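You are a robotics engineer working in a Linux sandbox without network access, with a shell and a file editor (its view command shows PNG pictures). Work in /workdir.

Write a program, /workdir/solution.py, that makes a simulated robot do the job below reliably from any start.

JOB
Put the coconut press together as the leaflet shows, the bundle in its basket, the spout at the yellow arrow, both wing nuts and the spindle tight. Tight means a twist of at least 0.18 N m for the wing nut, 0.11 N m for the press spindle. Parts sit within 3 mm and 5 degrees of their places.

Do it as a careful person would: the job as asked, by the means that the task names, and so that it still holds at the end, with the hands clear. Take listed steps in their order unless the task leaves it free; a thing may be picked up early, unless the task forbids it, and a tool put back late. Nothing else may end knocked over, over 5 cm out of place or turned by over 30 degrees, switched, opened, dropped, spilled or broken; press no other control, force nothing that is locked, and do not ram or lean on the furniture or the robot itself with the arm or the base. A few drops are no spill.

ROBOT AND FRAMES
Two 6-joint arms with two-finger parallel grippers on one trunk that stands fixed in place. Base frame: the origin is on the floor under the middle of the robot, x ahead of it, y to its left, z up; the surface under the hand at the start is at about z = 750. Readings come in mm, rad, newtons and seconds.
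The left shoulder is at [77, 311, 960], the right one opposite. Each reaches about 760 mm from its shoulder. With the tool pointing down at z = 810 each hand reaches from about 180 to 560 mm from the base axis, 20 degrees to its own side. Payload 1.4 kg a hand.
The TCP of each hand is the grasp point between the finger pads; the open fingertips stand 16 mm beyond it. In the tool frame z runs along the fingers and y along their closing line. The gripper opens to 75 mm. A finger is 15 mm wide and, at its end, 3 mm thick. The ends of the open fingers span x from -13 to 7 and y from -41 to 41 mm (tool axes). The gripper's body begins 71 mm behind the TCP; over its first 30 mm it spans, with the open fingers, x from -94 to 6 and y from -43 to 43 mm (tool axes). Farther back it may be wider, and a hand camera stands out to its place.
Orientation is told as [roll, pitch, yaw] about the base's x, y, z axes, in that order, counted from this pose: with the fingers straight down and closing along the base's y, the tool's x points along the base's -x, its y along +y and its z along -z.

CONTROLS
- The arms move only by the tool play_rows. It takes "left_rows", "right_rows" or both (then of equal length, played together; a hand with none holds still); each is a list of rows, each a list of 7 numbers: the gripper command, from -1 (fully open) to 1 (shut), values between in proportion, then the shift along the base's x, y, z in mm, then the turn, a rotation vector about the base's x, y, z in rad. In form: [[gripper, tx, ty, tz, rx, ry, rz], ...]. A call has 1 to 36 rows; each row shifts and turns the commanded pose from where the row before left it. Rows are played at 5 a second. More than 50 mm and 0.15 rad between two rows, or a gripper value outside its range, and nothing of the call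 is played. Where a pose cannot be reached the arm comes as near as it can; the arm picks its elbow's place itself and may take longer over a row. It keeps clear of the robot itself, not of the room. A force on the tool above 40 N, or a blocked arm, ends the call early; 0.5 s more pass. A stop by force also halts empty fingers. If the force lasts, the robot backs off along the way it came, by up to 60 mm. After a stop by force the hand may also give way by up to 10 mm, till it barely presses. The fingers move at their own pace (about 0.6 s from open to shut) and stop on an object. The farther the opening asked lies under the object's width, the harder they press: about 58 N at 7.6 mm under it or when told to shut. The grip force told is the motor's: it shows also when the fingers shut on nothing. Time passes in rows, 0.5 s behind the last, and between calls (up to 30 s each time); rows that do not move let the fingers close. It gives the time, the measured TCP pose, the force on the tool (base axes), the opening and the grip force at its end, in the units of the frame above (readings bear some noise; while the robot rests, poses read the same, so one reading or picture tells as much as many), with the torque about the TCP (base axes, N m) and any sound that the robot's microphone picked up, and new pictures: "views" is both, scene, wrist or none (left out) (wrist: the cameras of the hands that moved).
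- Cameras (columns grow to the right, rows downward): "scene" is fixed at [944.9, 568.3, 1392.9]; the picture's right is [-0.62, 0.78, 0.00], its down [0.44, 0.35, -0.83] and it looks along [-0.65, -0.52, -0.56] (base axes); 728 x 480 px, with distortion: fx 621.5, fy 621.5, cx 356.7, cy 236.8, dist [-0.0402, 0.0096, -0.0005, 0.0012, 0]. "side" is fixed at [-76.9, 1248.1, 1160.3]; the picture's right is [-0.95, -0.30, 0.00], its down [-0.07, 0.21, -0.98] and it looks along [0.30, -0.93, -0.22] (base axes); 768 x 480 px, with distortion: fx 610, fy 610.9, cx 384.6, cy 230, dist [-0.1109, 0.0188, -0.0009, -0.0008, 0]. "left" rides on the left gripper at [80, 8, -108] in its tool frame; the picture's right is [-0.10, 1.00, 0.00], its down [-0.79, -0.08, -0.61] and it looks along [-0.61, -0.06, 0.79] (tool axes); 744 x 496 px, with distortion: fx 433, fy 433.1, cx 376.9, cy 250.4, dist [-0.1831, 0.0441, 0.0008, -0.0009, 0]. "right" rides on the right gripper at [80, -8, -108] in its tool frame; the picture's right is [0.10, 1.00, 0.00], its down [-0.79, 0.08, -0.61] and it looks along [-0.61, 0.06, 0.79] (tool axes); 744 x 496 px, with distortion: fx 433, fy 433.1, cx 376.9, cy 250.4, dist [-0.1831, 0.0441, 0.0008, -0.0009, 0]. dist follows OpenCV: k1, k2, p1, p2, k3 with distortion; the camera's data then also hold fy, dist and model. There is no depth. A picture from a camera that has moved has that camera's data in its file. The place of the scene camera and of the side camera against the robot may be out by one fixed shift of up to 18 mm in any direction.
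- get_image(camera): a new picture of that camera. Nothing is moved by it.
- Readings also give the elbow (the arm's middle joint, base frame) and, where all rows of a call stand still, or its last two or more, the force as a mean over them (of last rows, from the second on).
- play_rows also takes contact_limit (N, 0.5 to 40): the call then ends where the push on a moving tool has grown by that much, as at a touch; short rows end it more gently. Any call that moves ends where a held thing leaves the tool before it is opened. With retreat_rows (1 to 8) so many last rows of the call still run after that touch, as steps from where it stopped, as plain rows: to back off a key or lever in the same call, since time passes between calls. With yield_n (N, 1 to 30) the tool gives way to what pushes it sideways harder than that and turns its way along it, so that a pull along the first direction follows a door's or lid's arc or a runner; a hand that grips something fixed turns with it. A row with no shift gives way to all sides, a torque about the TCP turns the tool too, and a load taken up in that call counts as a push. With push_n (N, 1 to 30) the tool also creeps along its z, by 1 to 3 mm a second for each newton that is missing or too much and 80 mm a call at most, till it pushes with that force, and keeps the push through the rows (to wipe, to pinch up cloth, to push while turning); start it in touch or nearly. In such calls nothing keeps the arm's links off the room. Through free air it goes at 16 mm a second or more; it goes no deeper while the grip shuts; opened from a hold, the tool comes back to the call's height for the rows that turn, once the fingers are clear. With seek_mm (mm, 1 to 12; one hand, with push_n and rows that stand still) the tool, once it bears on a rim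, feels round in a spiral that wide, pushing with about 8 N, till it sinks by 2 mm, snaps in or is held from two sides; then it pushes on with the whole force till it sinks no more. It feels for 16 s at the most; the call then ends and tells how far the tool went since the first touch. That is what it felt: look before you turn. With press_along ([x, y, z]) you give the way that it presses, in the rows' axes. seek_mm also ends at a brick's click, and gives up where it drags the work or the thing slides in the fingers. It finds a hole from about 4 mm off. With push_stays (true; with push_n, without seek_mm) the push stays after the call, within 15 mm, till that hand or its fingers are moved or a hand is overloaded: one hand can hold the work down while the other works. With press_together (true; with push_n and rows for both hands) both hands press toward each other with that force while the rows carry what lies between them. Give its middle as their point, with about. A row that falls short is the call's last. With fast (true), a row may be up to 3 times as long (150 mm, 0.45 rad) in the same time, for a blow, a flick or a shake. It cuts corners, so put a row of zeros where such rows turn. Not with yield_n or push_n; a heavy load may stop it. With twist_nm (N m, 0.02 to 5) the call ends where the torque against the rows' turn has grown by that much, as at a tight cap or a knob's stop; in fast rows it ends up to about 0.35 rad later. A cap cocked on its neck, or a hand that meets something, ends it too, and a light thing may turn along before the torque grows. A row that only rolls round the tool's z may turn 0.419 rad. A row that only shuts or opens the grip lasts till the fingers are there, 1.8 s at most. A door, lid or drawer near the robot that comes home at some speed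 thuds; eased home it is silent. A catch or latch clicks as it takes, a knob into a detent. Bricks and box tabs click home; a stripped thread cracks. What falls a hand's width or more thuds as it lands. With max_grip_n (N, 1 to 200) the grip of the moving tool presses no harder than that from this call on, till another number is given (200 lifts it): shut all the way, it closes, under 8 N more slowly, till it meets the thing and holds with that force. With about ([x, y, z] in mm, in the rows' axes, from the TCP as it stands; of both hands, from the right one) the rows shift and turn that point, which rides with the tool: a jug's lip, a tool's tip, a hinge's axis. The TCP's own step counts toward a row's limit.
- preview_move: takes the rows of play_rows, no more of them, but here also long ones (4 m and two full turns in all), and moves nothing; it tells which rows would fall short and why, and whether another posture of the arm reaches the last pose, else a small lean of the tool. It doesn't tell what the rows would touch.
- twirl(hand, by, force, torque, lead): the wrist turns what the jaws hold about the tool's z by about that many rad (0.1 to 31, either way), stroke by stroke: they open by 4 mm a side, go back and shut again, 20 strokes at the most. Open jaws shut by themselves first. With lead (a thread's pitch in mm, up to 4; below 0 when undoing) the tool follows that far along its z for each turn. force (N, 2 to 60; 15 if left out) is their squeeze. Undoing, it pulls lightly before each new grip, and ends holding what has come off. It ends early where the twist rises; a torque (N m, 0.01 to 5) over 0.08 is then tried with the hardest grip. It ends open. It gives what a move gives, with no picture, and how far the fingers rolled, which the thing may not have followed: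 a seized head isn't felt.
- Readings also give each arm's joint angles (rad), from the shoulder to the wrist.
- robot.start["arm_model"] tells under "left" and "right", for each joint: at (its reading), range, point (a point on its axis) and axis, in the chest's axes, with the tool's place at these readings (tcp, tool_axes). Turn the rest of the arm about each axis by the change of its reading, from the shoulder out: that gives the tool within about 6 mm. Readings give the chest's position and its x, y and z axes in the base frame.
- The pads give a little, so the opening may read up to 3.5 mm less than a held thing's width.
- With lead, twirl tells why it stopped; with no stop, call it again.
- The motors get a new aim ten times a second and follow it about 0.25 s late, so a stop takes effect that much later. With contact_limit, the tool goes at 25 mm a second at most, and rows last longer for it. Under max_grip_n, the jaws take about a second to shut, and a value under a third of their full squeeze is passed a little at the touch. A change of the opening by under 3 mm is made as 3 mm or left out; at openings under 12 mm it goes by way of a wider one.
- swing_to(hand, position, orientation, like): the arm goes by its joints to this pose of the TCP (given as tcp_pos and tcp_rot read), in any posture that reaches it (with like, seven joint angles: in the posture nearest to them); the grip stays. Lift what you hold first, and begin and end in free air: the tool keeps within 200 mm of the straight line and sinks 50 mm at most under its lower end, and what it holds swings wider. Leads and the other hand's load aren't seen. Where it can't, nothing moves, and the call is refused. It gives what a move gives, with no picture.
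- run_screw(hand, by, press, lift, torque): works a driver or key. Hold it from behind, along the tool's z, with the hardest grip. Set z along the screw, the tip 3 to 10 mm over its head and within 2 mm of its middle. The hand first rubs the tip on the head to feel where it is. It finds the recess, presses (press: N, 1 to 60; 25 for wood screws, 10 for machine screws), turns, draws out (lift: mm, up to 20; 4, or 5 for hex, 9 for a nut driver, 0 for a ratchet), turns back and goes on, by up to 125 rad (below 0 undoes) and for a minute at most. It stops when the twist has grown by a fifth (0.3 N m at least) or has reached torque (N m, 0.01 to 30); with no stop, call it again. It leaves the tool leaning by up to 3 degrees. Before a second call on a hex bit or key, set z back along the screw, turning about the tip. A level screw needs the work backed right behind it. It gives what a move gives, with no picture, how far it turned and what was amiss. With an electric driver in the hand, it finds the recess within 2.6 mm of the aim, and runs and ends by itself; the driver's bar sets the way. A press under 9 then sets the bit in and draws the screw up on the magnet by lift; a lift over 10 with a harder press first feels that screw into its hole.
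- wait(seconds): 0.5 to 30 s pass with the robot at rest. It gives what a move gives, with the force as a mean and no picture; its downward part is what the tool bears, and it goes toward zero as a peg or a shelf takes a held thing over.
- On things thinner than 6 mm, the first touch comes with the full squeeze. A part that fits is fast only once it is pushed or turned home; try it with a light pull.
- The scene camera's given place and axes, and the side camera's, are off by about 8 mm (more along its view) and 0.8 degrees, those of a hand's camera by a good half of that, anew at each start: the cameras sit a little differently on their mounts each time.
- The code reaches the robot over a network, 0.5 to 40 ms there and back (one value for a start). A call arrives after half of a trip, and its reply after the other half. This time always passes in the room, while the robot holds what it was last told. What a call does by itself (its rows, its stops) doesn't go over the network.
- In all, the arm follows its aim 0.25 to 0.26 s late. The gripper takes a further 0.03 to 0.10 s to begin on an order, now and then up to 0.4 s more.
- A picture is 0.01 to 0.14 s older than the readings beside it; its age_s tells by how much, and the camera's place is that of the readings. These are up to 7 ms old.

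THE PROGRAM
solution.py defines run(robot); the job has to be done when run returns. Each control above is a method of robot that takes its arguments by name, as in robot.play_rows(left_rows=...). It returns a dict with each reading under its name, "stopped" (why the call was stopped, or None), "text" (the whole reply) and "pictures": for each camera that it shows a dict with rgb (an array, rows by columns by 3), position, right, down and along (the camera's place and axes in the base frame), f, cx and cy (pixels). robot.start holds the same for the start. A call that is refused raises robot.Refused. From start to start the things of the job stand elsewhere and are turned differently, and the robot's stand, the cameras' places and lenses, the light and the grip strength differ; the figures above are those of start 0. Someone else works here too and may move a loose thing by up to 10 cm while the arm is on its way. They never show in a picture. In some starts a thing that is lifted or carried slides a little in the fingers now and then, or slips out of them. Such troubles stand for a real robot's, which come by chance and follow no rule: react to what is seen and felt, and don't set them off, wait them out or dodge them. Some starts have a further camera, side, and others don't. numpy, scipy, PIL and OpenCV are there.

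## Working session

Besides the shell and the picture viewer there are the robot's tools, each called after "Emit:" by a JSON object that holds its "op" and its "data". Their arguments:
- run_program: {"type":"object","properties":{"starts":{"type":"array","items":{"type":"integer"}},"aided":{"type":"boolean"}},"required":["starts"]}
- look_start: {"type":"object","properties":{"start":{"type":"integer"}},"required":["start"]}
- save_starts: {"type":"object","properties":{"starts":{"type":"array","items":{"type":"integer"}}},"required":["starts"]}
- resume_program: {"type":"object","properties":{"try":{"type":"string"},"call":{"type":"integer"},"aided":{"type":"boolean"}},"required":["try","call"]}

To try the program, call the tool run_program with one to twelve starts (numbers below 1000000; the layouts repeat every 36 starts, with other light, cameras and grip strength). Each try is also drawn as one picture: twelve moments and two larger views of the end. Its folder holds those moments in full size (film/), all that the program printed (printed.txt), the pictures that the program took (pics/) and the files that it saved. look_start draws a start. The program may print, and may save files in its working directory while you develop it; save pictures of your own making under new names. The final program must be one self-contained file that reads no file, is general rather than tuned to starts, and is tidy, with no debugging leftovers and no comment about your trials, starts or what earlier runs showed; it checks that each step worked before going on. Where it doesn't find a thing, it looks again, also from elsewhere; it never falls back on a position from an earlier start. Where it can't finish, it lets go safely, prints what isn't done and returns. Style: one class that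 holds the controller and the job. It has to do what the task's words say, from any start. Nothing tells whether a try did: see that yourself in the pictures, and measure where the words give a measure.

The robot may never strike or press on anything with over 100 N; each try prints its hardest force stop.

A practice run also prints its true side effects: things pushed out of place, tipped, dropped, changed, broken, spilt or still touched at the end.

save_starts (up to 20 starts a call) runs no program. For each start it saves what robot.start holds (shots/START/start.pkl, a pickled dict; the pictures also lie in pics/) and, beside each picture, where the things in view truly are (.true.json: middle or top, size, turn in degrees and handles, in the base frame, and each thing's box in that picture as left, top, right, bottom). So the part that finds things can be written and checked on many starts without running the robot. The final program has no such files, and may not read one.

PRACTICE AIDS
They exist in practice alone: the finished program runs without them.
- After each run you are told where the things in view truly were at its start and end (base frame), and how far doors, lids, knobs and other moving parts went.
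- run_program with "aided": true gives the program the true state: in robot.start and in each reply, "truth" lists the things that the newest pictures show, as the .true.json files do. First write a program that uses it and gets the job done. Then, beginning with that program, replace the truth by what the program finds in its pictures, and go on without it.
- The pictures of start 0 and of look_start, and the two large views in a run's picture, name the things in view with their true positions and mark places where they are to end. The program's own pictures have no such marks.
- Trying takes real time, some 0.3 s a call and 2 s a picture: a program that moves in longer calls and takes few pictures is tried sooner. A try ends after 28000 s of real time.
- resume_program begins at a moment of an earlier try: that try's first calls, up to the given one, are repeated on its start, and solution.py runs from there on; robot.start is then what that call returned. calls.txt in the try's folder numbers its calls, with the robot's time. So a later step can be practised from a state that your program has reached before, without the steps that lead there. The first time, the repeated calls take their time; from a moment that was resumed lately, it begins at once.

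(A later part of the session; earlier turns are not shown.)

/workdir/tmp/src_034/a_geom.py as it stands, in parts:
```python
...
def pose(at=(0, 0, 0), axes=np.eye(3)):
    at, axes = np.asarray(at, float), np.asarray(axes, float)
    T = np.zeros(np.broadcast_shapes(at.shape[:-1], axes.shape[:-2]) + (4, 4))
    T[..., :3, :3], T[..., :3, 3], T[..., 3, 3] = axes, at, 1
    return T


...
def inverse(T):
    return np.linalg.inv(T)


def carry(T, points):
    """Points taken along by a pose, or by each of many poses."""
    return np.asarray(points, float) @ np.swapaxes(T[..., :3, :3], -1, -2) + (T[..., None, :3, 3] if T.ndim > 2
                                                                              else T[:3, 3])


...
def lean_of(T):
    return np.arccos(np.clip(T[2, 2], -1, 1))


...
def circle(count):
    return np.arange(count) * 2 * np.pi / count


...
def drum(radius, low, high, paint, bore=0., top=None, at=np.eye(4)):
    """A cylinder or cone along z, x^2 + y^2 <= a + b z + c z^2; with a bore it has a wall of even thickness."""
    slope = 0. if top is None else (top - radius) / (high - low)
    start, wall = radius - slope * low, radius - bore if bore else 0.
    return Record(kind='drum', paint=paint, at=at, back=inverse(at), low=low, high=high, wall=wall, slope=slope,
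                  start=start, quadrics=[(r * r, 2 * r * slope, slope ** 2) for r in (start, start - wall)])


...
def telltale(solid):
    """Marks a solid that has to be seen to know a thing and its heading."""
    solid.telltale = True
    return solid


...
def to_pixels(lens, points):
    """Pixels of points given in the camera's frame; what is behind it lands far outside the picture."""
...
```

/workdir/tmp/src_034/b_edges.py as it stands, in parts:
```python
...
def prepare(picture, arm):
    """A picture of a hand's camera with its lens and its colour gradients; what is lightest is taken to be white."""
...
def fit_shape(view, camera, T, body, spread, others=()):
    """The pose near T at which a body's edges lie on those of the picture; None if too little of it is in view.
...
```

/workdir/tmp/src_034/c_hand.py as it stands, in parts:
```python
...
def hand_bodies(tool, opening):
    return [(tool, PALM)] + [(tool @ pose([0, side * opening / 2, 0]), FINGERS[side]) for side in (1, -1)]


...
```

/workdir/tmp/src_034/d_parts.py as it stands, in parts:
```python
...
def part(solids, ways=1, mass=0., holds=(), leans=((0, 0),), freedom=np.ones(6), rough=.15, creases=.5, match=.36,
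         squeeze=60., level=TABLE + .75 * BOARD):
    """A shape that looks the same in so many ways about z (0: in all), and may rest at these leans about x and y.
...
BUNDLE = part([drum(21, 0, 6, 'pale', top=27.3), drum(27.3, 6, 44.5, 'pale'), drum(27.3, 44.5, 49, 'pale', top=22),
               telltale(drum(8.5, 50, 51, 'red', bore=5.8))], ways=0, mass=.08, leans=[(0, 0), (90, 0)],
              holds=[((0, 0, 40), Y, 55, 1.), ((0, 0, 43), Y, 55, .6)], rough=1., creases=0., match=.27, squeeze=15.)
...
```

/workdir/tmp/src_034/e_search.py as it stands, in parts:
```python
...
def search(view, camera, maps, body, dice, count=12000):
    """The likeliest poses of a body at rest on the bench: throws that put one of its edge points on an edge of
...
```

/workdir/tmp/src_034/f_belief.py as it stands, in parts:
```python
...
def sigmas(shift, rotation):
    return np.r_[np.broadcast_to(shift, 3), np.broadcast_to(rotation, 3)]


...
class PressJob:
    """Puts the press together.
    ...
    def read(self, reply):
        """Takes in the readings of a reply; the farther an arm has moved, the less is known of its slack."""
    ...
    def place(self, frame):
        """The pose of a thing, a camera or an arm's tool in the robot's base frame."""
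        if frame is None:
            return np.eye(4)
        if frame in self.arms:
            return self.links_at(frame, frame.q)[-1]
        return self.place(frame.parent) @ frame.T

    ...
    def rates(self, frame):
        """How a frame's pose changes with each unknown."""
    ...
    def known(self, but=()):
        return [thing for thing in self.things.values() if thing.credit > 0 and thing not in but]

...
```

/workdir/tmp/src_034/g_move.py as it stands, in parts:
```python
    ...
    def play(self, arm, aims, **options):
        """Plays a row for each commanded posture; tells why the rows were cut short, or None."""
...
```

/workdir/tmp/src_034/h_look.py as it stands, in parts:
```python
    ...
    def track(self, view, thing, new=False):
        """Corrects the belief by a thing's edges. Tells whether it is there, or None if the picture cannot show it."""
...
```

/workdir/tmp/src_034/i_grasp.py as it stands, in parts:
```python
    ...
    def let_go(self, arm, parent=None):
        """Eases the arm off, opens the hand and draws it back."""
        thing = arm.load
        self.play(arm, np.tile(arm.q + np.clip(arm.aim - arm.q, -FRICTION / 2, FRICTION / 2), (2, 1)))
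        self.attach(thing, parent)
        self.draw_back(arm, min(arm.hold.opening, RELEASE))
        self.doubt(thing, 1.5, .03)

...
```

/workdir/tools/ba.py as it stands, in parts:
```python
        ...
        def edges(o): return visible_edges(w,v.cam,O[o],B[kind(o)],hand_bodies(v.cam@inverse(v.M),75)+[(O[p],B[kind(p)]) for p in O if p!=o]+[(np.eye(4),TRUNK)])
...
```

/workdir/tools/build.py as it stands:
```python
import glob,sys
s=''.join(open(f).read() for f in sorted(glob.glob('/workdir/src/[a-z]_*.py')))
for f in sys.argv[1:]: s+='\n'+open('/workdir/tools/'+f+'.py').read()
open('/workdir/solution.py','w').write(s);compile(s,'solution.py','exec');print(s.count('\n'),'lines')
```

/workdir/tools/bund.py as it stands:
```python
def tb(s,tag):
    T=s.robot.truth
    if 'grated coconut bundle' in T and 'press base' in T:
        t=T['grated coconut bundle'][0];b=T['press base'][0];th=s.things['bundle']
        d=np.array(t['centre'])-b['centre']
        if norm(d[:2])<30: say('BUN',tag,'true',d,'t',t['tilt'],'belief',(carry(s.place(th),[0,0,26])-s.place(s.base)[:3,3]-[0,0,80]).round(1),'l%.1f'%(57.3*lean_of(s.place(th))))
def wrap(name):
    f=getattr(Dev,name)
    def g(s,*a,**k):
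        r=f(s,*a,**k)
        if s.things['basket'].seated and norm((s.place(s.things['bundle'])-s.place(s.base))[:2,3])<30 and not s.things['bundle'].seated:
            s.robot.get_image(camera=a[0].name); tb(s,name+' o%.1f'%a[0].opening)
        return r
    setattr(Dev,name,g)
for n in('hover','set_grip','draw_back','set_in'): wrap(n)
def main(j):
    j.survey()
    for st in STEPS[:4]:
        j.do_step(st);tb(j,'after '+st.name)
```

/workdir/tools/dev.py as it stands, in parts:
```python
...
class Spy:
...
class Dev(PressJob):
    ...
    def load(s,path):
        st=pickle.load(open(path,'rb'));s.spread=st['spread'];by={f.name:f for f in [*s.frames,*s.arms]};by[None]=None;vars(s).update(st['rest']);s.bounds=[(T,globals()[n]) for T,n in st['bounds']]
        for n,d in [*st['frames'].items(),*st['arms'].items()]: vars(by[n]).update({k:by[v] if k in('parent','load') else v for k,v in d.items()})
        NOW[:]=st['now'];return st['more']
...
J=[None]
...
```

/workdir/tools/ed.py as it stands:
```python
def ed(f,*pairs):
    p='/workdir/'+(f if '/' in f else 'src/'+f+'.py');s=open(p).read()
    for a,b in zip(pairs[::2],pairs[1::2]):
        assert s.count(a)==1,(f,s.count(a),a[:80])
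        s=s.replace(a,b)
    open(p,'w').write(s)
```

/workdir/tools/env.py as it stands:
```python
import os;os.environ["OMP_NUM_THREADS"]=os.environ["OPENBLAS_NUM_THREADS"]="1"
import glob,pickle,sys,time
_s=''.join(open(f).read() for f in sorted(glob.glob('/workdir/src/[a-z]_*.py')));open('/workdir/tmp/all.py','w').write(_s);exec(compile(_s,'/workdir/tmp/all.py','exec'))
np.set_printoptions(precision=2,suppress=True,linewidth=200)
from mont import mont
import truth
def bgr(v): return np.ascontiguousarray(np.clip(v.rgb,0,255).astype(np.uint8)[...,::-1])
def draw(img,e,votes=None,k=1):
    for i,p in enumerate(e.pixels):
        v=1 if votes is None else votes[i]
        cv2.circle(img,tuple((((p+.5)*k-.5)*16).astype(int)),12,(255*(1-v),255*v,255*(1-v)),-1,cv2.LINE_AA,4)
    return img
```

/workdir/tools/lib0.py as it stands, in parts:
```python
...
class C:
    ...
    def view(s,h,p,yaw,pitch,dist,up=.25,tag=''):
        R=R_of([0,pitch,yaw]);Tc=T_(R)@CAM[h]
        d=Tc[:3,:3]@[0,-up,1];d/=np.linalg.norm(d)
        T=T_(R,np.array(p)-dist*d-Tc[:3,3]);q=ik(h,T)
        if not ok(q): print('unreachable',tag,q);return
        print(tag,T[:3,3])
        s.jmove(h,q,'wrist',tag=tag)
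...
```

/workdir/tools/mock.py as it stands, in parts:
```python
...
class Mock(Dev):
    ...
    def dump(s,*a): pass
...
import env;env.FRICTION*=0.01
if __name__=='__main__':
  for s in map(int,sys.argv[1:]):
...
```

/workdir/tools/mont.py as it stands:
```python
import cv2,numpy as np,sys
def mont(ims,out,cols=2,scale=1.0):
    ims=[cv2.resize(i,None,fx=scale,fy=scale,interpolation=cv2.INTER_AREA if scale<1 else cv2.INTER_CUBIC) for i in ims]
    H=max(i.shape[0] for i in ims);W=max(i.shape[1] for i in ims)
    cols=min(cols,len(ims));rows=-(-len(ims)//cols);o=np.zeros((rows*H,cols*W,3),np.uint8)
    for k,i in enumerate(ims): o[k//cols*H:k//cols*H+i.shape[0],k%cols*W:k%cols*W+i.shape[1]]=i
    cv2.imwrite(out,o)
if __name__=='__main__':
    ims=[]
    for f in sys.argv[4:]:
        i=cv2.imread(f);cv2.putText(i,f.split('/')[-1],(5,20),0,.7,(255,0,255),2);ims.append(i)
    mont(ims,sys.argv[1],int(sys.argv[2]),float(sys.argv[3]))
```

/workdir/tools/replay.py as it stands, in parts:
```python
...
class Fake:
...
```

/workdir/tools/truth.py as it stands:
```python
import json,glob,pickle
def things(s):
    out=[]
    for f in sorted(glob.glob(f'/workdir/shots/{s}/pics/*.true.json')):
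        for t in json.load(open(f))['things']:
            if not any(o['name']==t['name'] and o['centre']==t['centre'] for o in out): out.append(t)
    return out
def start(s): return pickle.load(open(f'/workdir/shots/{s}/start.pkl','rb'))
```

Emit:
{"op": "run_program", "data": {"starts": [110,111,114,118], "aided": true}}

```text
start 110: the program ran to its end; ended at 303 s after 184 calls; force stops 0; side effects: none; picture: runs/035_start110/film.png
truly, at the start (base frame, mm): press base middle [359.0, 69.0, 830.0], turned -83.0 degrees; spouted drip pan middle [485.0, 296.0, 770.0], turned 103.0 degrees; punched press basket middle [304.0, 307.0, 795.0], turned -1.0 degrees; grated coconut bundle middle [248.0, 463.0, 784.0], turned -13.0 degrees; pressing plate middle [420.0, 533.0, 783.0], turned -96.0 degrees; spacer tube middle [498.0, -120.0, 815.0], turned -89.0 degrees; spacer tube middle [499.0, -180.0, 815.0], turned -89.0 degrees; cross beam middle [394.0, -206.0, 770.0], turned -89.0 degrees; wing nut middle [292.0, -166.0, 770.0], turned -170.0 degrees; wing nut middle [319.0, -275.0, 770.0], turned -154.0 degrees; press spindle middle [519.0, -250.0, 769.0], turned 80.0 degrees; coconut press parts board middle [397.0, 393.0, 754.0], turned -93.0 degrees; coconut press parts board middle [409.0, -206.0, 769.0], turned -89.0 degrees; coconut press leaflet middle [702.0, 120.0, 883.0], turned -89.0 degrees
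truly, at the end (base frame, mm): press base middle [359.0, 69.0, 830.0], turned -83.0 degrees; spouted drip pan middle [347.0, 69.0, 777.0], turned -83.0 degrees; punched press basket middle [359.0, 69.0, 806.0], turned -111.0 degrees; grated coconut bundle middle [359.0, 70.0, 800.0], turned -16.0 degrees; pressing plate middle [360.0, 70.0, 851.0], turned -14.0 degrees; spacer tube middle [498.0, -120.0, 815.0], turned -89.0 degrees; spacer tube middle [499.0, -180.0, 815.0], turned -89.0 degrees; cross beam middle [394.0, -206.0, 770.0], turned -89.0 degrees; wing nut middle [292.0, -166.0, 770.0], turned -170.0 degrees; wing nut middle [319.0, -275.0, 770.0], turned -154.0 degrees; press spindle middle [519.0, -250.0, 769.0], turned 80.0 degrees; coconut press parts board middle [409.0, -206.0, 769.0], turned -89.0 degrees; coconut press leaflet middle [702.0, 120.0, 883.0], turned -89.0 degrees; coconut press parts board middle [397.0, 393.0, 754.0], turned -93.0 degrees

start 111: the program ran to its end; ended at 319 s after 190 calls; force stops 0; side effects: none; picture: runs/035_start111/film.png
truly, at the start (base frame, mm): press base middle [468.0, -100.0, 830.0], turned -36.0 degrees; spouted drip pan middle [497.0, 121.0, 770.0], turned 84.0 degrees; punched press basket middle [331.0, 163.0, 795.0], turned 96.0 degrees; grated coconut bundle middle [320.0, 303.0, 784.0], turned 12.0 degrees; pressing plate middle [466.0, 317.0, 783.0], turned 85.0 degrees; spacer tube middle [506.0, -302.0, 815.0], turned -93.0 degrees; spacer tube middle [504.0, -362.0, 815.0], turned -93.0 degrees; cross beam middle [397.0, -382.0, 770.0], turned -93.0 degrees; wing nut middle [283.0, -274.0, 770.0], turned 71.0 degrees; wing nut middle [328.0, -476.0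, 770.0], turned 71.0 degrees; press spindle middle [432.0, -524.0, 766.0], turned 119.0 degrees; coconut press parts board middle [412.0, -383.0, 769.0], turned -93.0 degrees; coconut press parts board middle [427.0, 192.0, 754.0], turned -92.0 degrees; narrow steel tray middle [460.0, 733.0, 761.0], turned -90.0 degrees
truly, at the end (base frame, mm): press base middle [468.0, -100.0, 830.0], turned -36.0 degrees; spouted drip pan middle [461.0, -111.0, 777.0], turned -36.0 degrees; punched press basket middle [469.0, -102.0, 806.0], turned -33.0 degrees; grated coconut bundle middle [467.0, -99.0, 800.0], turned -70.0 degrees; pressing plate middle [469.0, -101.0, 851.0], turned 68.0 degrees; spacer tube middle [506.0, -302.0, 815.0], turned -93.0 degrees; spacer tube middle [504.0, -362.0, 815.0], turned -93.0 degrees; cross beam middle [397.0, -382.0, 770.0], turned -93.0 degrees; wing nut middle [283.0, -274.0, 770.0], turned 71.0 degrees; wing nut middle [328.0, -476.0, 770.0], turned 71.0 degrees; press spindle middle [432.0, -524.0, 766.0], turned 119.0 degrees; coconut press parts board middle [412.0, -383.0, 769.0], turned -93.0 degrees; coconut press leaflet middle [736.0, -109.0, 883.0], turned -88.0 degrees; coconut press parts board middle [427.0, 192.0, 754.0], turned -92.0 degrees

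start 114: the program ran to its end; ended at 339 s after 216 calls; force stops 0; side effects: none; picture: runs/035_start114/film.png
truly, at the start (base frame, mm): press base middle [437.0, -115.0, 830.0], turned -57.0 degrees; spouted drip pan middle [519.0, 136.0, 770.0], turned -160.0 degrees; punched press basket middle [318.0, 114.0, 795.0], turned 10.0 degrees; grated coconut bundle middle [307.0, 282.0, 784.0], turned 174.0 degrees; pressing plate middle [529.0, 294.0, 783.0], turned 83.0 degrees; spacer tube middle [518.0, -338.0, 815.0], turned -90.0 degrees; spacer tube middle [519.0, -398.0, 815.0], turned -90.0 degrees; cross beam middle [448.0, -436.0, 770.0], turned 109.0 degrees; wing nut middle [263.0, -370.0, 762.0], turned -97.0 degrees; wing nut middle [354.0, -462.0, 770.0], turned 7.0 degrees; press spindle middle [578.0, -531.0, 767.0], turned 126.0 degrees; coconut press parts board middle [453.0, 174.0, 754.0], turned -90.0 degrees; coconut press parts board middle [429.0, -423.0, 769.0], turned -90.0 degrees
truly, at the end (base frame, mm): press base middle [437.0, -115.0, 830.0], turned -57.0 degrees; spouted drip pan middle [428.0, -121.0, 777.0], turned -57.0 degrees; punched press basket middle [437.0, -114.0, 806.0], turned -43.0 degrees; grated coconut bundle middle [438.0, -113.0, 800.0], turned 37.0 degrees; pressing plate middle [438.0, -114.0, 851.0], turned 79.0 degrees; spacer tube middle [518.0, -338.0, 815.0], turned -90.0 degrees; spacer tube middle [519.0, -398.0, 815.0], turned -90.0 degrees; cross beam middle [448.0, -436.0, 770.0], turned 109.0 degrees; wing nut middle [263.0, -370.0, 762.0], turned -97.0 degrees; wing nut middle [354.0, -462.0, 770.0], turned 7.0 degrees; press spindle middle [578.0, -531.0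, 767.0], turned 126.0 degrees; coconut press parts board middle [429.0, -423.0, 769.0], turned -90.0 degrees; coconut press leaflet middle [731.0, -79.0, 883.0], turned -89.0 degrees; coconut press parts board middle [454.0, 174.0, 754.0], turned -90.0 degrees

start 118: the program ran to its end; ended at 283 s after 174 calls; force stops 0; side effects: none; picture: runs/035_start118/film.png
truly, at the start (base frame, mm): press base middle [482.0, -29.0, 830.0], turned -15.0 degrees; spouted drip pan middle [579.0, 242.0, 770.0], turned 62.0 degrees; punched press basket middle [397.0, 217.0, 795.0], turned -60.0 degrees; grated coconut bundle middle [408.0, 368.0, 784.0], turned 113.0 degrees; pressing plate middle [531.0, 397.0, 783.0], turned -83.0 degrees; spacer tube middle [615.0, -227.0, 815.0], turned -90.0 degrees; spacer tube middle [615.0, -287.0, 815.0], turned -90.0 degrees; cross beam middle [436.0, -342.0, 770.0], turned -94.0 degrees; wing nut middle [342.0, -280.0, 760.0], turned 85.0 degrees; wing nut middle [378.0, -366.0, 770.0], turned -106.0 degrees; press spindle middle [590.0, -427.0, 769.0], turned 71.0 degrees; coconut press parts board middle [525.0, -311.0, 769.0], turned -90.0 degrees; coconut press parts board middle [526.0, 314.0, 754.0], turned -83.0 degrees
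truly, at the end (base frame, mm): press base middle [482.0, -29.0, 830.0], turned -15.0 degrees; spouted drip pan middle [479.0, -41.0, 777.0], turned -16.0 degrees; punched press basket middle [482.0, -28.0, 806.0], turned 19.0 degrees; grated coconut bundle middle [478.0, -26.0, 800.0], turned 155.0 degrees; pressing plate middle [481.0, -29.0, 851.0], turned 167.0 degrees; spacer tube middle [615.0, -227.0, 815.0], turned -90.0 degrees; spacer tube middle [615.0, -287.0, 815.0], turned -90.0 degrees; cross beam middle [436.0, -342.0, 770.0], turned -94.0 degrees; wing nut middle [342.0, -280.0, 760.0], turned 85.0 degrees; press spindle middle [590.0, -427.0, 769.0], turned 71.0 degrees; coconut press parts board middle [525.0, -311.0, 769.0], turned -90.0 degrees; coconut press parts board middle [526.0, 314.0, 754.0], turned -83.0 degrees; coconut press leaflet middle [852.0, 39.0, 883.0], turned -100.0 degrees
```

```bash
cd /workdir/runs; for d in 035_*; do echo $d; grep "BUN\|plan_grip bundle" $d/log.txt | cut -c1-170; done | head -60
```

```text
035_start110
 110  195.4 plan_grip bundle => left m0.47 tcp[ 3.  1. 50.] z[ 0.37 -0.12 -0.92] x[-0.86  0.32 -0.39] stopNone cpu3.3
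 131  228.6 BUN hover o54.8 true [ 1.  0. 43.] t 3 belief [ 0.1 -0.1 44. ] l0.1
 138  232.8 BUN hover o54.8 true [  1.   0. -25.] t 3 belief [ -0.1   0.2 -24.4] l0.8
 141  234.9 BUN set_grip o66.0 true [  0.   1. -30.] t 0 belief [ -0.2   0.2 -24.4] l0.8
 143  236.9 BUN draw_back o66.0 true [  0.   1. -30.] t 0 belief [ -0.2   0.2 -24.4] l0.8
 146  236.9 BUN set_in o66.0 true [  0.   1. -30.] t 0 belief [ -0.5   0.8 -29.6] l0.1
 146  236.9 BUN after bundle true [  0.   1. -30.] t 0 belief [ -0.5   0.8 -29.6] l0.1
 184  303.1 BUN after plate true [  0.   1. -30.] t 0 belief [ -0.5   0.8 -29.6] l0.1
035_start111
  94  173.6 plan_grip bundle => left m0.28 tcp[-0.  1. 43.] z[ 0.03  0.05 -1.  ] x[-0.86  0.51  0.  ] stop[346. 110. 758.] cpu15.5
 110  209.2 plan_grip bundle => right m0.53 tcp[ 1. -3. 50.] z[-0.26  0.29 -0.92] x[ 0.6  -0.7  -0.39] stopNone cpu3.4
 129  244.4 BUN hover o55.4 true [ 1.  0. 45.] t 1 belief [ 0.4 -0.2 45.1] l0.6
 143  260.0 BUN hover o55.4 true [  0.   1. -26.] t 2 belief [ -0.5   0.2 -24.7] l0.2
 146  261.8 BUN set_grip o64.1 true [ -1.   1. -30.] t 0 belief [ -0.7   0.6 -24.6] l0.2
 148  263.8 BUN draw_back o66.4 true [ -1.   1. -30.] t 0 belief [ -0.7   0.6 -24.6] l0.2
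 151  263.8 BUN set_in o66.4 true [ -1.   1. -30.] t 0 belief [ -1.    1.5 -27.3] l1.2
 151  263.8 BUN after bundle true [ -1.   1. -30.] t 0 belief [ -1.    1.5 -27.3] l1.2
 190  318.5 BUN after plate true [ -1.   1. -30.] t 0 belief [ -0.9   1.5 -26.6] l2.2
035_start114
 122  220.1 plan_grip bundle => left m0.15 tcp[-5.  1. 52.] z[ 0.24  0.54 -0.81] x[-0.32 -0.74 -0.59] stopNone cpu1.0
 144  256.1 BUN hover o54.9 true [ 2. -1. 43.] t 4 belief [ 1.1 -0.6 42.6] l0.6
 151  260.8 BUN hover o54.9 true [  2.   0. -24.] t 4 belief [  1.1   0.  -24.3] l0.9
 154  263.1 BUN set_grip o65.5 true [  1.   2. -30.] t 0 belief [  1.3   0.3 -24.2] l0.9
 156  265.0 BUN draw_back o65.8 true [  1.   2. -30.] t 0 belief [  1.3   0.3 -24.2] l0.9
 159  265.0 BUN set_in o65.8 true [  1.   2. -30.] t 0 belief [ -0.7   0.3 -28.7] l2.6
 159  265.0 BUN after bundle true [  1.   2. -30.] t 0 belief [ -0.7   0.3 -28.7] l2.6
 216  338.9 BUN after plate true [  1.   2. -30.] t 0 belief [ -0.7   0.7 -28.8] l2.1
035_start118
 108  195.8 plan_grip bundle => left m0.49 tcp[-2. -2. 50.] z[ 0.14 -0.35 -0.93] x[-0.31  0.87 -0.38] stopNone cpu1.3
 128  228.9 BUN hover o55.1 true [ 1.  0. 43.] t 3 belief [ 0.6  0.1 44.3] l0.1
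 138  238.3 BUN hover o55.1 true [  0.   0. -25.] t 2 belief [ -0.3   0.4 -23.9] l0.3
 141  240.1 BUN set_grip o66.1 true [ -4.   3. -30.] t 0 belief [ -1.9   1.7 -26.8] l0.7
 143  241.9 BUN draw_back o66.1 true [ -4.   3. -30.] t 0 belief [ -1.9   1.7 -26.8] l0.7
 146  241.9 BUN set_in o66.1 true [ -4.   3. -30.] t 0 belief [ -2.3   2.8 -31.4] l1.1
 146  241.9 BUN after bundle true [ -4.   3. -30.] t 0 belief [ -2.3   2.8 -31.4] l1.1
 174  282.9 BUN after plate true [ -4.   3. -30.] t 0 belief [ -2.3   2.9 -31.3] l1.1
```

```bash
cd /workdir/runs; for d in 035_start114 035_start118; do echo $d; grep "see . bundle\|take left bundle" $d/log.txt | awk '$1>100 && $1<160' | cut -c1-130; done | head -50; cat ../tools/crop
```

```text
035_start114
 122  220.1  see l bundle True m0.64 w253 t0.86 [0.7 -0.5 4.3 -0.1 0.0 -0.0] -> [304.9 290.5 757.9] y81.1 l0.3
 124  227.0  see l bundle True m0.49 w246 t0.39 [-1.7 -3.4 6.8 3.9 -1.2 -0.5] -> [305.  290.5 761.5] y80.6 l3.1
 126  229.1  see l bundle True m0.46 w279 t0.30 [-0.9 -2.2 1.9 1.8 -0.4 0.3] -> [304.9 290.  762.1] y80.8 l4.0
 127  231.9 take left bundle => (True, 'F[ 0.3  0.9 -0.1] M[-0.03  0.04  0.02] o54.9', '[-0.4 -0.2 -2.7 -0.4 -0.7 -0.0]') cpu0.3
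 129  233.8  see l bundle True m0.35 w281 t0.25 [-0.8 -1.8 1.1 0.8 -1.3 -0.2] -> [305.6 289.1 797.9] y80.6 l4.9
 131  243.1  see l bundle True m0.50 w293 t0.25 [-0.1 1.1 0.3 -0.2 -0.0 0.3] -> [ 436.6 -102.2  863. ] y-56.6 l0.7
 133  247.7  see l bundle True m0.52 w291 t0.27 [-0.1 0.7 0.4 0.0 -0.1 0.4] -> [ 437.1 -101.4  863.7] y-56.3 l0.4
 134  247.7  see r bundle False m0.25 w102 t0.02 [-6.1 -5.6 0.6 4.4 -0.1 -2.8] -> [ 437.2 -101.3  863.6] y-56.2 l0.4
 137  251.1  see l bundle True m0.51 w292 t0.28 [-0.2 0.7 0.5 -0.0 0.0 0.3] -> [ 438.2 -106.6  849.1] y-56.6 l0.1
 138  251.1  see r bundle True m0.31 w107 t0.01 [-6.4 -6.0 0.5 3.4 -0.7 -1.6] -> [ 438.6 -109.1  847.1] y-58.3 l1.0
 142  256.1  see l bundle True m0.53 w293 t0.25 [-0.8 2.9 2.3 -1.0 0.4 0.0] -> [ 437.7 -106.6  847.1] y-57.2 l0.3
 143  256.1  see r bundle True m0.36 w100 t0.00 [-8.4 -4.8 2.5 1.3 1.5 0.0] -> [ 437.8 -107.   846.6] y-57.4 l0.6
 145  256.1  see l bundle True m0.53 w298 t0.25 [-0.8 3.2 2.6 -1.0 -0.1 0.1] -> [ 437.8 -107.   846.6] y-57.3 l0.6
 146  256.1  see r bundle True m0.34 w100 t0.00 [-7.7 -3.8 3.1 2.2 -0.6 -1.9] -> [ 437.8 -107.1  846.6] y-59.5 l0.6
 149  260.8  see l bundle True m0.40 w98 t0.71 [0.9 -1.7 -0.8 2.4 0.8 0.9] -> [ 437.8 -106.1  779.8] y-55.8 l0.9
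 157  265.0  see l bundle True m0.49 w115 t0.51 [0.5 -3.5 -0.8 -5.5 -1.3 -0.1] -> [ 439.9 -104.7  775.6] y-55.6 l1.6
 158  265.0  see r bundle True m0.65 w52 t0.60 [-10.0 -3.2 5.3 3.9 -7.5 -2.5] -> [ 437.  -106.4  775.4] y-58.4 l2.6
035_start118
 108  195.8  see l bundle True m0.58 w234 t0.85 [-1.2 -2.9 2.3 -2.3 1.3 -0.1] -> [410.6 371.3 758.6] y-115.0 l2.0
 110  201.6  see l bundle True m0.59 w177 t0.61 [1.0 -3.1 1.1 -6.4 -1.6 0.2] -> [411.4 369.2 761.1] y-114.6 l2.9
 112  203.9  see l bundle True m0.50 w242 t0.40 [-0.7 2.9 0.5 -0.7 0.5 0.0] -> [411.3 369.8 760.4] y-114.5 l3.0
 113  206.7 take left bundle => (True, 'F[ 0.3 -0.3  1.6] M[ 0.    0.03 -0.01] o55.1', '[2.6 -0.3 0.1 0.3 0.0 -0.1]') cpu0.3
 115  208.7  see l bundle True m0.50 w267 t0.37 [-0.7 1.9 1.4 -0.4 0.2 0.1] -> [410.2 371.  796.2] y-114.2 l3.3
 117  214.8  see l bundle True m0.35 w311 t0.38 [-1.5 0.6 1.3 -0.5 0.6 0.3] -> [482.  -26.3 863.7] y-75.3 l0.5
 119  220.0  see l bundle True m0.36 w314 t0.41 [-1.0 0.5 1.0 -0.1 0.1 0.3] -> [482.  -28.1 863.2] y-75.1 l0.4
 120  220.0  see r bundle True m0.42 w83 t0.00 [-0.8 -4.7 0.8 8.8 -0.0 -2.5] -> [482.  -29.  862.4] y-77.9 l2.7
 125  227.0  see l bundle True m0.30 w308 t0.35 [-1.3 0.9 1.6 -2.8 -0.1 0.4] -> [479.2 -28.6 847. ] y-75.0 l0.8
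 126  227.0  see r bundle True m0.32 w83 t0.00 [-0.9 -6.1 1.1 3.8 -0.4 -0.5] -> [479.8 -29.2 846.3] y-75.6 l0.3
 129  228.9  see l bundle True m0.30 w311 t0.36 [-2.0 1.3 2.3 -3.0 0.1 0.4] -> [481.5 -28.4 848.4] y-75.0 l0.8
 130  228.9  see r bundle True m0.34 w94 t0.07 [-1.5 -5.2 1.1 5.1 -0.1 0.2] -> [481.5 -28.8 848.2] y-74.8 l0.2
 133  233.2  see l bundle True m0.33 w156 t0.76 [-0.8 1.2 -0.2 -0.7 2.6 0.5] -> [481.6 -27.4 782.2] y-74.9 l0.6
 144  241.9  see l bundle True m0.37 w137 t0.79 [-0.7 1.9 2.2 0.8 -1.5 -0.1] -> [479.3 -25.8 772.1] y-75.7 l0.8
 145  241.9  see r bundle True m0.30 w58 t0.22 [-4.8 -9.9 8.6 0.7 -0.9 0.1] -> [478.5 -25.3 772.7] y-75.5 l1.1
#!/usr/bin/env python3
# crop RUN n,x,y ... raw crops x3
import sys,cv2,pickle,numpy as np
ims=[]
for a in sys.argv[1:]:
    if '_' in a: d=a;continue
    n,x,y=map(int,a.split(','));im=cv2.imdecode(pickle.load(open('/workdir/runs/%s/s%04d.pkl'%(d,n),'rb'))['more'][0]['rgb'],1)
    im=cv2.copyMakeBorder(im,70,70,80,80,0)[y:y+140,x:x+160];ims.append(cv2.resize(im,None,fx=2.5,fy=2.5,interpolation=cv2.INTER_CUBIC))
cv2.imwrite('/workdir/tmp/a.png',np.hstack(ims))
```

```bash
cd /workdir; python3 - <<'E'
import cv2,pickle,numpy as np
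def raw(d,n): return cv2.imdecode(pickle.load(open('runs/%s/s%04d.pkl'%(d,n),'rb'))['more'][0]['rgb'],1)
ims=[cv2.imread('runs/035_start114/v0124.jpg'),cv2.imread('runs/035_start114/v0126.jpg'),cv2.imread('runs/035_start114/v0143.jpg'),raw('035_start114',143)]
cv2.imwrite('tmp/a.png',np.vstack([np.hstack([i[:330,110:640] for i in ims[:2]]),np.hstack([cv2.resize(i[40:205,245:510],None,fx=2,fy=2) for i in ims[2:]])]))
E
```

```text
(no output)
```

View /workdir/tmp/a.png

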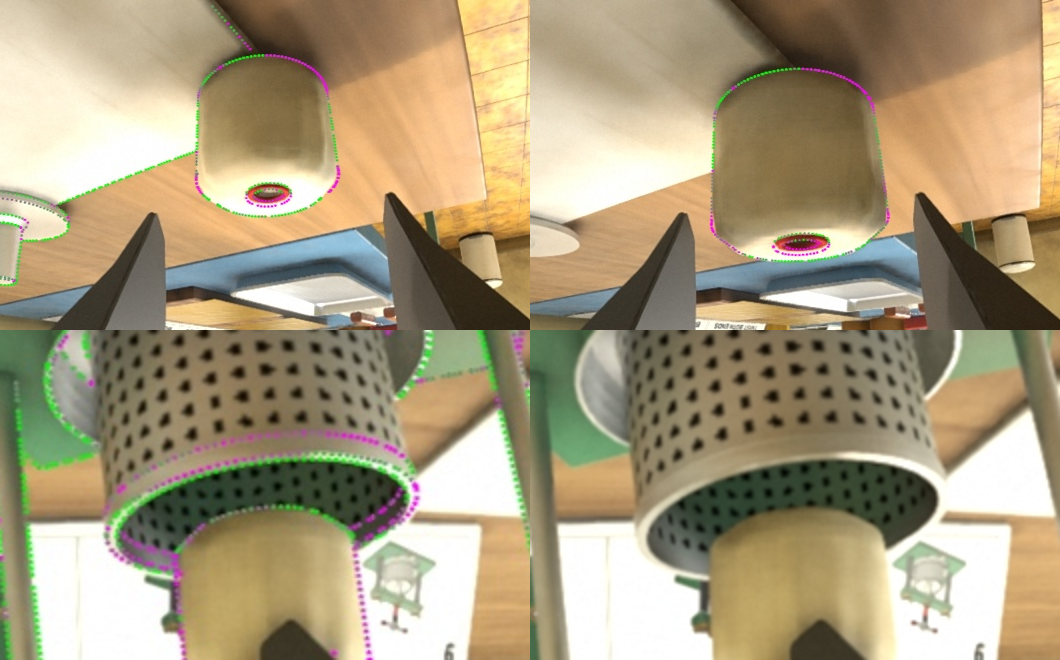

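```bash
cd /workdir/tools; head -12 fs2.py | cut -c1-260
```

```text
# search diagnostics near a true middle: fs2.py RUN first last SHAPE x y z
from replay import *
d=glob.glob('/workdir/runs/'+sys.argv[1])[0];a,b=map(int,sys.argv[2:4]);s=int(d.split('start')[1]);body=globals()[sys.argv[4]];P=np.array(sys.argv[5:8],float)
j=J[0]=Dev(Spy(Fake(s)));j.dump=lambda *a:None
fs=[f for f in sorted(glob.glob(d+'/s*.pkl')) if a<=int(f[-8:-4])<=b]
for f in fs:
    pic,h=j.load(f);arm=getattr(j,h);view=prepare(dict(pic,rgb=cv2.imdecode(pic['rgb'],1)[...,::-1]),arm)
    for t in j.known(): PressJob.track(j,view,t)
    cam=j.place(arm.camera);px=to_pixels(view.lens,carry(inverse(cam),P))
    if not in_picture(view,px): continue
    blinds=j.blinds(arm,[t for t in j.known() if t.shape.level==TABLE]);maps=chart(view,cam,blinds);o=''
    for T,m in search(view,cam,maps,body,j.dice):
```

```bash
cd /workdir/tools; cat replay.py | cut -c1-200 | head -12; cat > bv.py <<'E'
from replay import *
import re
out=[]
for d in sorted(glob.glob('/workdir/runs/03[15]_start*')):
    s=int(d.split('start')[1]);L=open(d+'/log.txt').read().split('\n');ns=[]
    for l in L:
        if re.search(r'take \w+ bundle',l): break
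        m=re.match(r'\s*(\d+)\s+\S+\s+see . bundle True m(\S+) w(\d+).* l(\S+)$',l)
        if m and int(m[3])>140 and float(m[4])<8: ns.append(int(m[1]))
    j=J[0]=Dev(Spy(Fake(s%36)));j.dump=lambda *a:None
    for n in sorted(set(ns))[-3:]:
        if not os.path.exists(d+'/s%04d.pkl'%n): continue
        pic,h=j.load(d+'/s%04d.pkl'%n);arm=getattr(j,h);view=prepare(dict(pic,rgb=cv2.imdecode(pic['rgb'],1)[...,::-1]),arm);b=j.things['bundle']
        for t in j.known([b])+[b]: PressJob.track(j,view,t)
        T=j.place(b);T=pose(carry(T,[0,0,26])*[1,1,0]+[0,0,758]);view.arm=view.picture=None
        out.append((s,n,view,j.place(arm.camera),T,hand_bodies(j.place(arm),arm.opening)))
pickle.dump(out,open('/workdir/tmp/bv.pkl','wb'));print(len(out))
E
timeout 500 python3 bv.py 2>&1 | tail -3
```

```text
from env import *
import os
D='/workdir/tmp/'+os.environ.get('WD','w0');os.makedirs(D,exist_ok=True);os.chdir(D);import env;exec(open('/workdir/tools/dev.py').read(),vars(env));from env import *
KEY={'press base':'base','spouted drip pan':'pan','punched press basket':'basket','grated coconut bundle':'bundle','pressing plate':'plate','spacer tube':'tube','cross beam':'beam','wing nut':'nut','p
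def reply_of(st):
    o={}
    for n,a in st['arms'].items():
        o[n+'_tcp_pos']=a['told'][:3,3];o[n+'_tcp_rot']=Rotation.from_matrix(a['told'][:3,:3]@DOWN).as_euler('xyz');o[n+'_grip_width']=a['opening']
    return o
class Fake:
    Refused=Exception
    def __init__(s,k): s.start=truth.start(k%36)
39
```

```bash
cd /workdir/tools; cat > bc.py <<'E'
from env import *
import pickle,time
np.set_printoptions(precision=2,suppress=True,linewidth=200)
V=pickle.load(open('/workdir/tmp/bv.pkl','rb'))
def make(p):
    r0,r1,z1,z2,R,z3,r4,z4,r5,z5,ro,ri,zr=p
    prof=[(r0,0),(r1,z1),(R,z2),(R,z3),(r4,z4),(r5,z5)]
    return part([drum(a,z,w,'pale',top=b) for (a,z),(b,w) in zip(prof,prof[1:])]+[telltale(drum(ro,zr-1,zr,'red',bore=ri))],ways=0,rough=1.,creases=0.,match=.27)
def ev(b,tilt,zs=2.):
    R=[]
    for s,n,v,cam,T,bl in V:
        f=fit_shape(v,cam,T,b,np.diag(sigmas([3,3,zs],[tilt,tilt,.01])**2),bl)
        if f: R.append([f.match,f.telltale,57.3*lean_of(f.T),f.T[2,3]-758])
    return np.array(R)
def rep(b):
    R=ev(b,.06,4);print(' free: match %.3f tell %.2f lean rms %.2f max %.1f dz %.2f'%(*R[:,:2].mean(0),np.sqrt((R[:,2]**2).mean()),R[:,2].max(),R[:,3].mean()),flush=True)
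if __name__=='__main__':
    rep(BUNDLE)
    p=np.array([20,25,2.5,8,27.3,41,25,46,20,48.5,8.5,5.8,49.7]);sc=lambda p:(lambda R:R[:,0].mean()+.1*R[:,1].mean())(ev(make(p),.005))
    best=sc(p);t0=time.time();print(best)
    for st in(1.2,1.2,.6,.6,.3):
        for i in range(len(p)):
            if time.time()-t0>480: break
            for sg in(1,-1):
                q=p.copy();q[i]+=sg*st*(.4 if i in(4,10,11) else .6 if i in (2,7,9,12) else 1)
                if not(0<q[2]<q[3] and q[5]<q[7]<q[9]): continue
                v=sc(q)
                if v>best: best,p=v,q;break
        print(st,round(best,3),p);rep(make(p))
E
timeout 570 python3 bc.py 2>&1 | tail -14
```

```text
 free: match 0.377 tell 0.79 lean rms 1.87 max 4.7 dz 2.50
0.4254175907652866
1.2 0.449 [21.2  26.2   3.22  9.2  27.3  42.2  26.2  46.   21.2  48.5   8.5   5.8  49.7 ]
 free: match 0.374 tell 0.83 lean rms 1.08 max 3.3 dz 3.66
1.2 0.453 [22.4  26.2   3.22  9.2  27.3  41.   26.2  46.   21.2  48.5   8.5   5.8  49.7 ]
 free: match 0.378 tell 0.82 lean rms 1.39 max 4.3 dz 3.89
0.6 0.459 [22.4  26.2   3.58  9.8  27.3  40.4  26.2  46.   21.8  48.5   8.5   6.04 49.7 ]
 free: match 0.383 tell 0.83 lean rms 1.45 max 4.0 dz 3.87
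0.6 0.46 [23.   26.2   3.94 10.4  27.3  40.4  26.2  46.   21.8  48.5   8.5   6.04 49.7 ]
 free: match 0.386 tell 0.82 lean rms 1.76 max 7.1 dz 4.01
0.3 0.463 [23.   26.5   4.12 10.7  27.42 40.7  26.5  45.82 21.8  48.5   8.5   5.92 49.88]
 free: match 0.386 tell 0.83 lean rms 1.86 max 8.1 dz 3.63
```

```bash
cd /workdir/tools; cat > bc2.py <<'E'
from bc import *
p0=np.array([21.2,26.2,3.22,9.2,27.3,42.2,26.2,46.,21.2,48.5,8.5,5.8,49.7])
for k in(1,1.0125,1.0256,1.04):
    b=make(p0*k);R=ev(b,.005,1.);print(k,R[:,:2].mean(0).round(3).tolist(),np.percentile(R[:,0],[0,10,25]));rep(b)
ims=[]
b=make(p0*1.0256)
for s,n,v,cam,T,bl in V[2::7]:
    f=fit_shape(v,cam,T,b,np.diag(sigmas([3,3,3],[.005,.005,.01])**2),bl)
    c=to_pixels(v.lens,carry(inverse(cam),carry(T,[0,0,26])));M=np.array([[1.6,0,170-1.6*c[0]],[0,1.6,180-1.6*c[1]]])
    im=cv2.warpAffine(np.clip(v.rgb[...,::-1],0,255).astype(np.uint8),M,(340,360),flags=cv2.INTER_CUBIC)
    for p,nn,m in list(zip(f.edges.pixels,f.edges.normals,f.edges.rates@f.step))[::4]: cv2.circle(im,tuple(((M@np.r_[p+m*nn,1])*16).astype(int)),10,(255,0,0),-1,cv2.LINE_AA,4)
    ims.append(im)
cv2.imwrite('/workdir/tmp/a.png',np.vstack([np.hstack(ims[:3]),np.hstack(ims[3:6])]))
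E
timeout 570 python3 bc2.py 2>&1 | tail -14
```

```text
1 [0.36, 0.813] [0.24 0.27 0.29]
 free: match 0.374 tell 0.83 lean rms 1.08 max 3.3 dz 3.66
1.0125 [0.367, 0.831] [0.25 0.28 0.3 ]
 free: match 0.374 tell 0.83 lean rms 1.22 max 3.4 dz 1.71
1.0256 [0.368, 0.838] [0.24 0.28 0.3 ]
 free: match 0.375 tell 0.83 lean rms 1.20 max 3.3 dz -0.27
1.04 [0.36, 0.817] [0.24 0.27 0.29]
 free: match 0.376 tell 0.83 lean rms 1.14 max 3.3 dz -2.50
```

View /workdir/tmp/a.png

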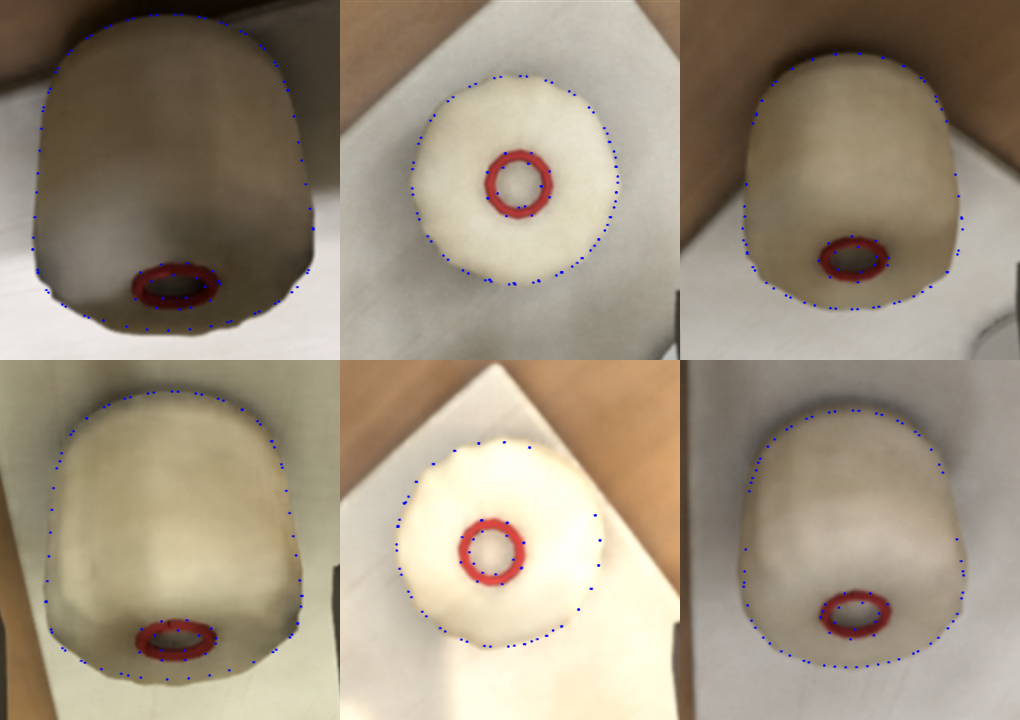

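```bash
cd /workdir/tools; cat > bc3.py <<'E'
from bc import *
def mk(prof,ring): return part([drum(a,z,w,'pale',top=b) for (a,z),(b,w) in zip(prof,prof[1:])]+[telltale(drum(ring[0],ring[2],ring[3],'red',bore=ring[1]))],ways=0,rough=1.,creases=0.,match=.27)
print('old',np.percentile(ev(BUNDLE,.03,3.)[:,0],[0,10,25,50]))
for prof in([(22,0),(27,3.3),(28,9.5),(28,43.5),(27,47),(22,50)],[(22,0),(27,3.3),(28,9.5),(28,45.5),(22,50)],[(22,0),(27,3.3),(28,9.5),(28,46),(20,50.5)],[(22.5,0),(28,5),(28,45.5),(22,50)],[(22.5,0),(28,6),(28,46),(21,50)]):
  for ring in((8.8,6,50,51),(8.8,6,49.6,51.6)):
    b=mk(prof,ring);print(prof,ring,np.percentile(ev(b,.03,3.)[:,0],[0,10,25,50]));rep(b)
E
timeout 570 python3 bc3.py 2>&1 | tail -22
```

```text
old [0.24 0.29 0.32 0.36]
[(22, 0), (27, 3.3), (28, 9.5), (28, 43.5), (27, 47), (22, 50)] (8.8, 6, 50, 51) [0.24 0.28 0.31 0.35]
 free: match 0.372 tell 0.80 lean rms 1.27 max 2.8 dz -0.60
[(22, 0), (27, 3.3), (28, 9.5), (28, 43.5), (27, 47), (22, 50)] (8.8, 6, 49.6, 51.6) [0.15 0.21 0.25 0.3 ]
 free: match 0.326 tell 0.62 lean rms 2.09 max 5.3 dz -0.69
[(22, 0), (27, 3.3), (28, 9.5), (28, 45.5), (22, 50)] (8.8, 6, 50, 51) [0.25 0.28 0.32 0.36]
 free: match 0.383 tell 0.78 lean rms 1.46 max 3.7 dz -0.83
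[(22, 0), (27, 3.3), (28, 9.5), (28, 45.5), (22, 50)] (8.8, 6, 49.6, 51.6) [0.18 0.22 0.26 0.31]
 free: match 0.341 tell 0.65 lean rms 2.07 max 5.6 dz -1.27
[(22, 0), (27, 3.3), (28, 9.5), (28, 46), (20, 50.5)] (8.8, 6, 50, 51) [0.18 0.26 0.3  0.34]
 free: match 0.368 tell 0.78 lean rms 1.57 max 4.0 dz -1.13
[(22, 0), (27, 3.3), (28, 9.5), (28, 46), (20, 50.5)] (8.8, 6, 49.6, 51.6) [0.17 0.23 0.28 0.3 ]
 free: match 0.335 tell 0.77 lean rms 1.75 max 4.2 dz -1.42
[(22.5, 0), (28, 5), (28, 45.5), (22, 50)] (8.8, 6, 50, 51) [0.22 0.28 0.33 0.35]
 free: match 0.378 tell 0.78 lean rms 1.53 max 3.3 dz -0.89
[(22.5, 0), (28, 5), (28, 45.5), (22, 50)] (8.8, 6, 49.6, 51.6) [0.17 0.22 0.26 0.31]
 free: match 0.337 tell 0.61 lean rms 2.68 max 5.8 dz -1.18
[(22.5, 0), (28, 6), (28, 46), (21, 50)] (8.8, 6, 50, 51) [0.22 0.27 0.32 0.34]
 free: match 0.372 tell 0.80 lean rms 1.75 max 4.1 dz -1.09
[(22.5, 0), (28, 6), (28, 46), (21, 50)] (8.8, 6, 49.6, 51.6) [0.17 0.23 0.26 0.29]
 free: match 0.331 tell 0.64 lean rms 2.58 max 7.2 dz -1.18
```

```bash
cd /workdir/tools; cat > /tmp/p1.py <<'E'
from ed import ed
ed('d_parts',"""BUNDLE = part([drum(21, 0, 6, 'pale', top=27.3), drum(27.3, 6, 44.5, 'pale'), drum(27.3, 44.5, 49, 'pale', top=22),
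               telltale(drum(8.5, 50, 51, 'red', bore=5.8))], ways=0, mass=.08, leans=[(0, 0), (90, 0)],""",
"""CLOTH = ((22, 0), (27, 3.3), (28, 9.5), (28, 43.5), (27, 47), (22, 50))
BUNDLE = part([drum(radius, low, high, 'pale', top=top) for (radius, low), (top, high) in zip(CLOTH, CLOTH[1:])]
              + [telltale(drum(8.8, 50, 51, 'red', bore=6))], ways=0, mass=.08, leans=[(0, 0), (90, 0)],""")
ed('i_grasp','''    def let_go(self, arm, parent=None):
        """Eases the arm off, opens the hand and draws it back."""
        thing = arm.load
        self.play(''','''    def let_go(self, arm, parent=None, resting=True):
        """Opens the hand and draws it back; if the load rests on something, the arm eases off first."""
        thing = arm.load
        if resting:
            self.play(''')
ed('j_fit',"self.let_go(arm, self.base)","self.let_go(arm, self.base, resting=not step.drop)")
E
PYTHONPATH=. python3 /tmp/p1.py; sed -i 's/STEPS\[:4\]/STEPS[:3]/' bund.py; python3 build.py dev bund; rm -rf /workdir/runs/0[0-2]*; du -sh /workdir/runs
```

```text
2032 lines
13G	/workdir/runs
```

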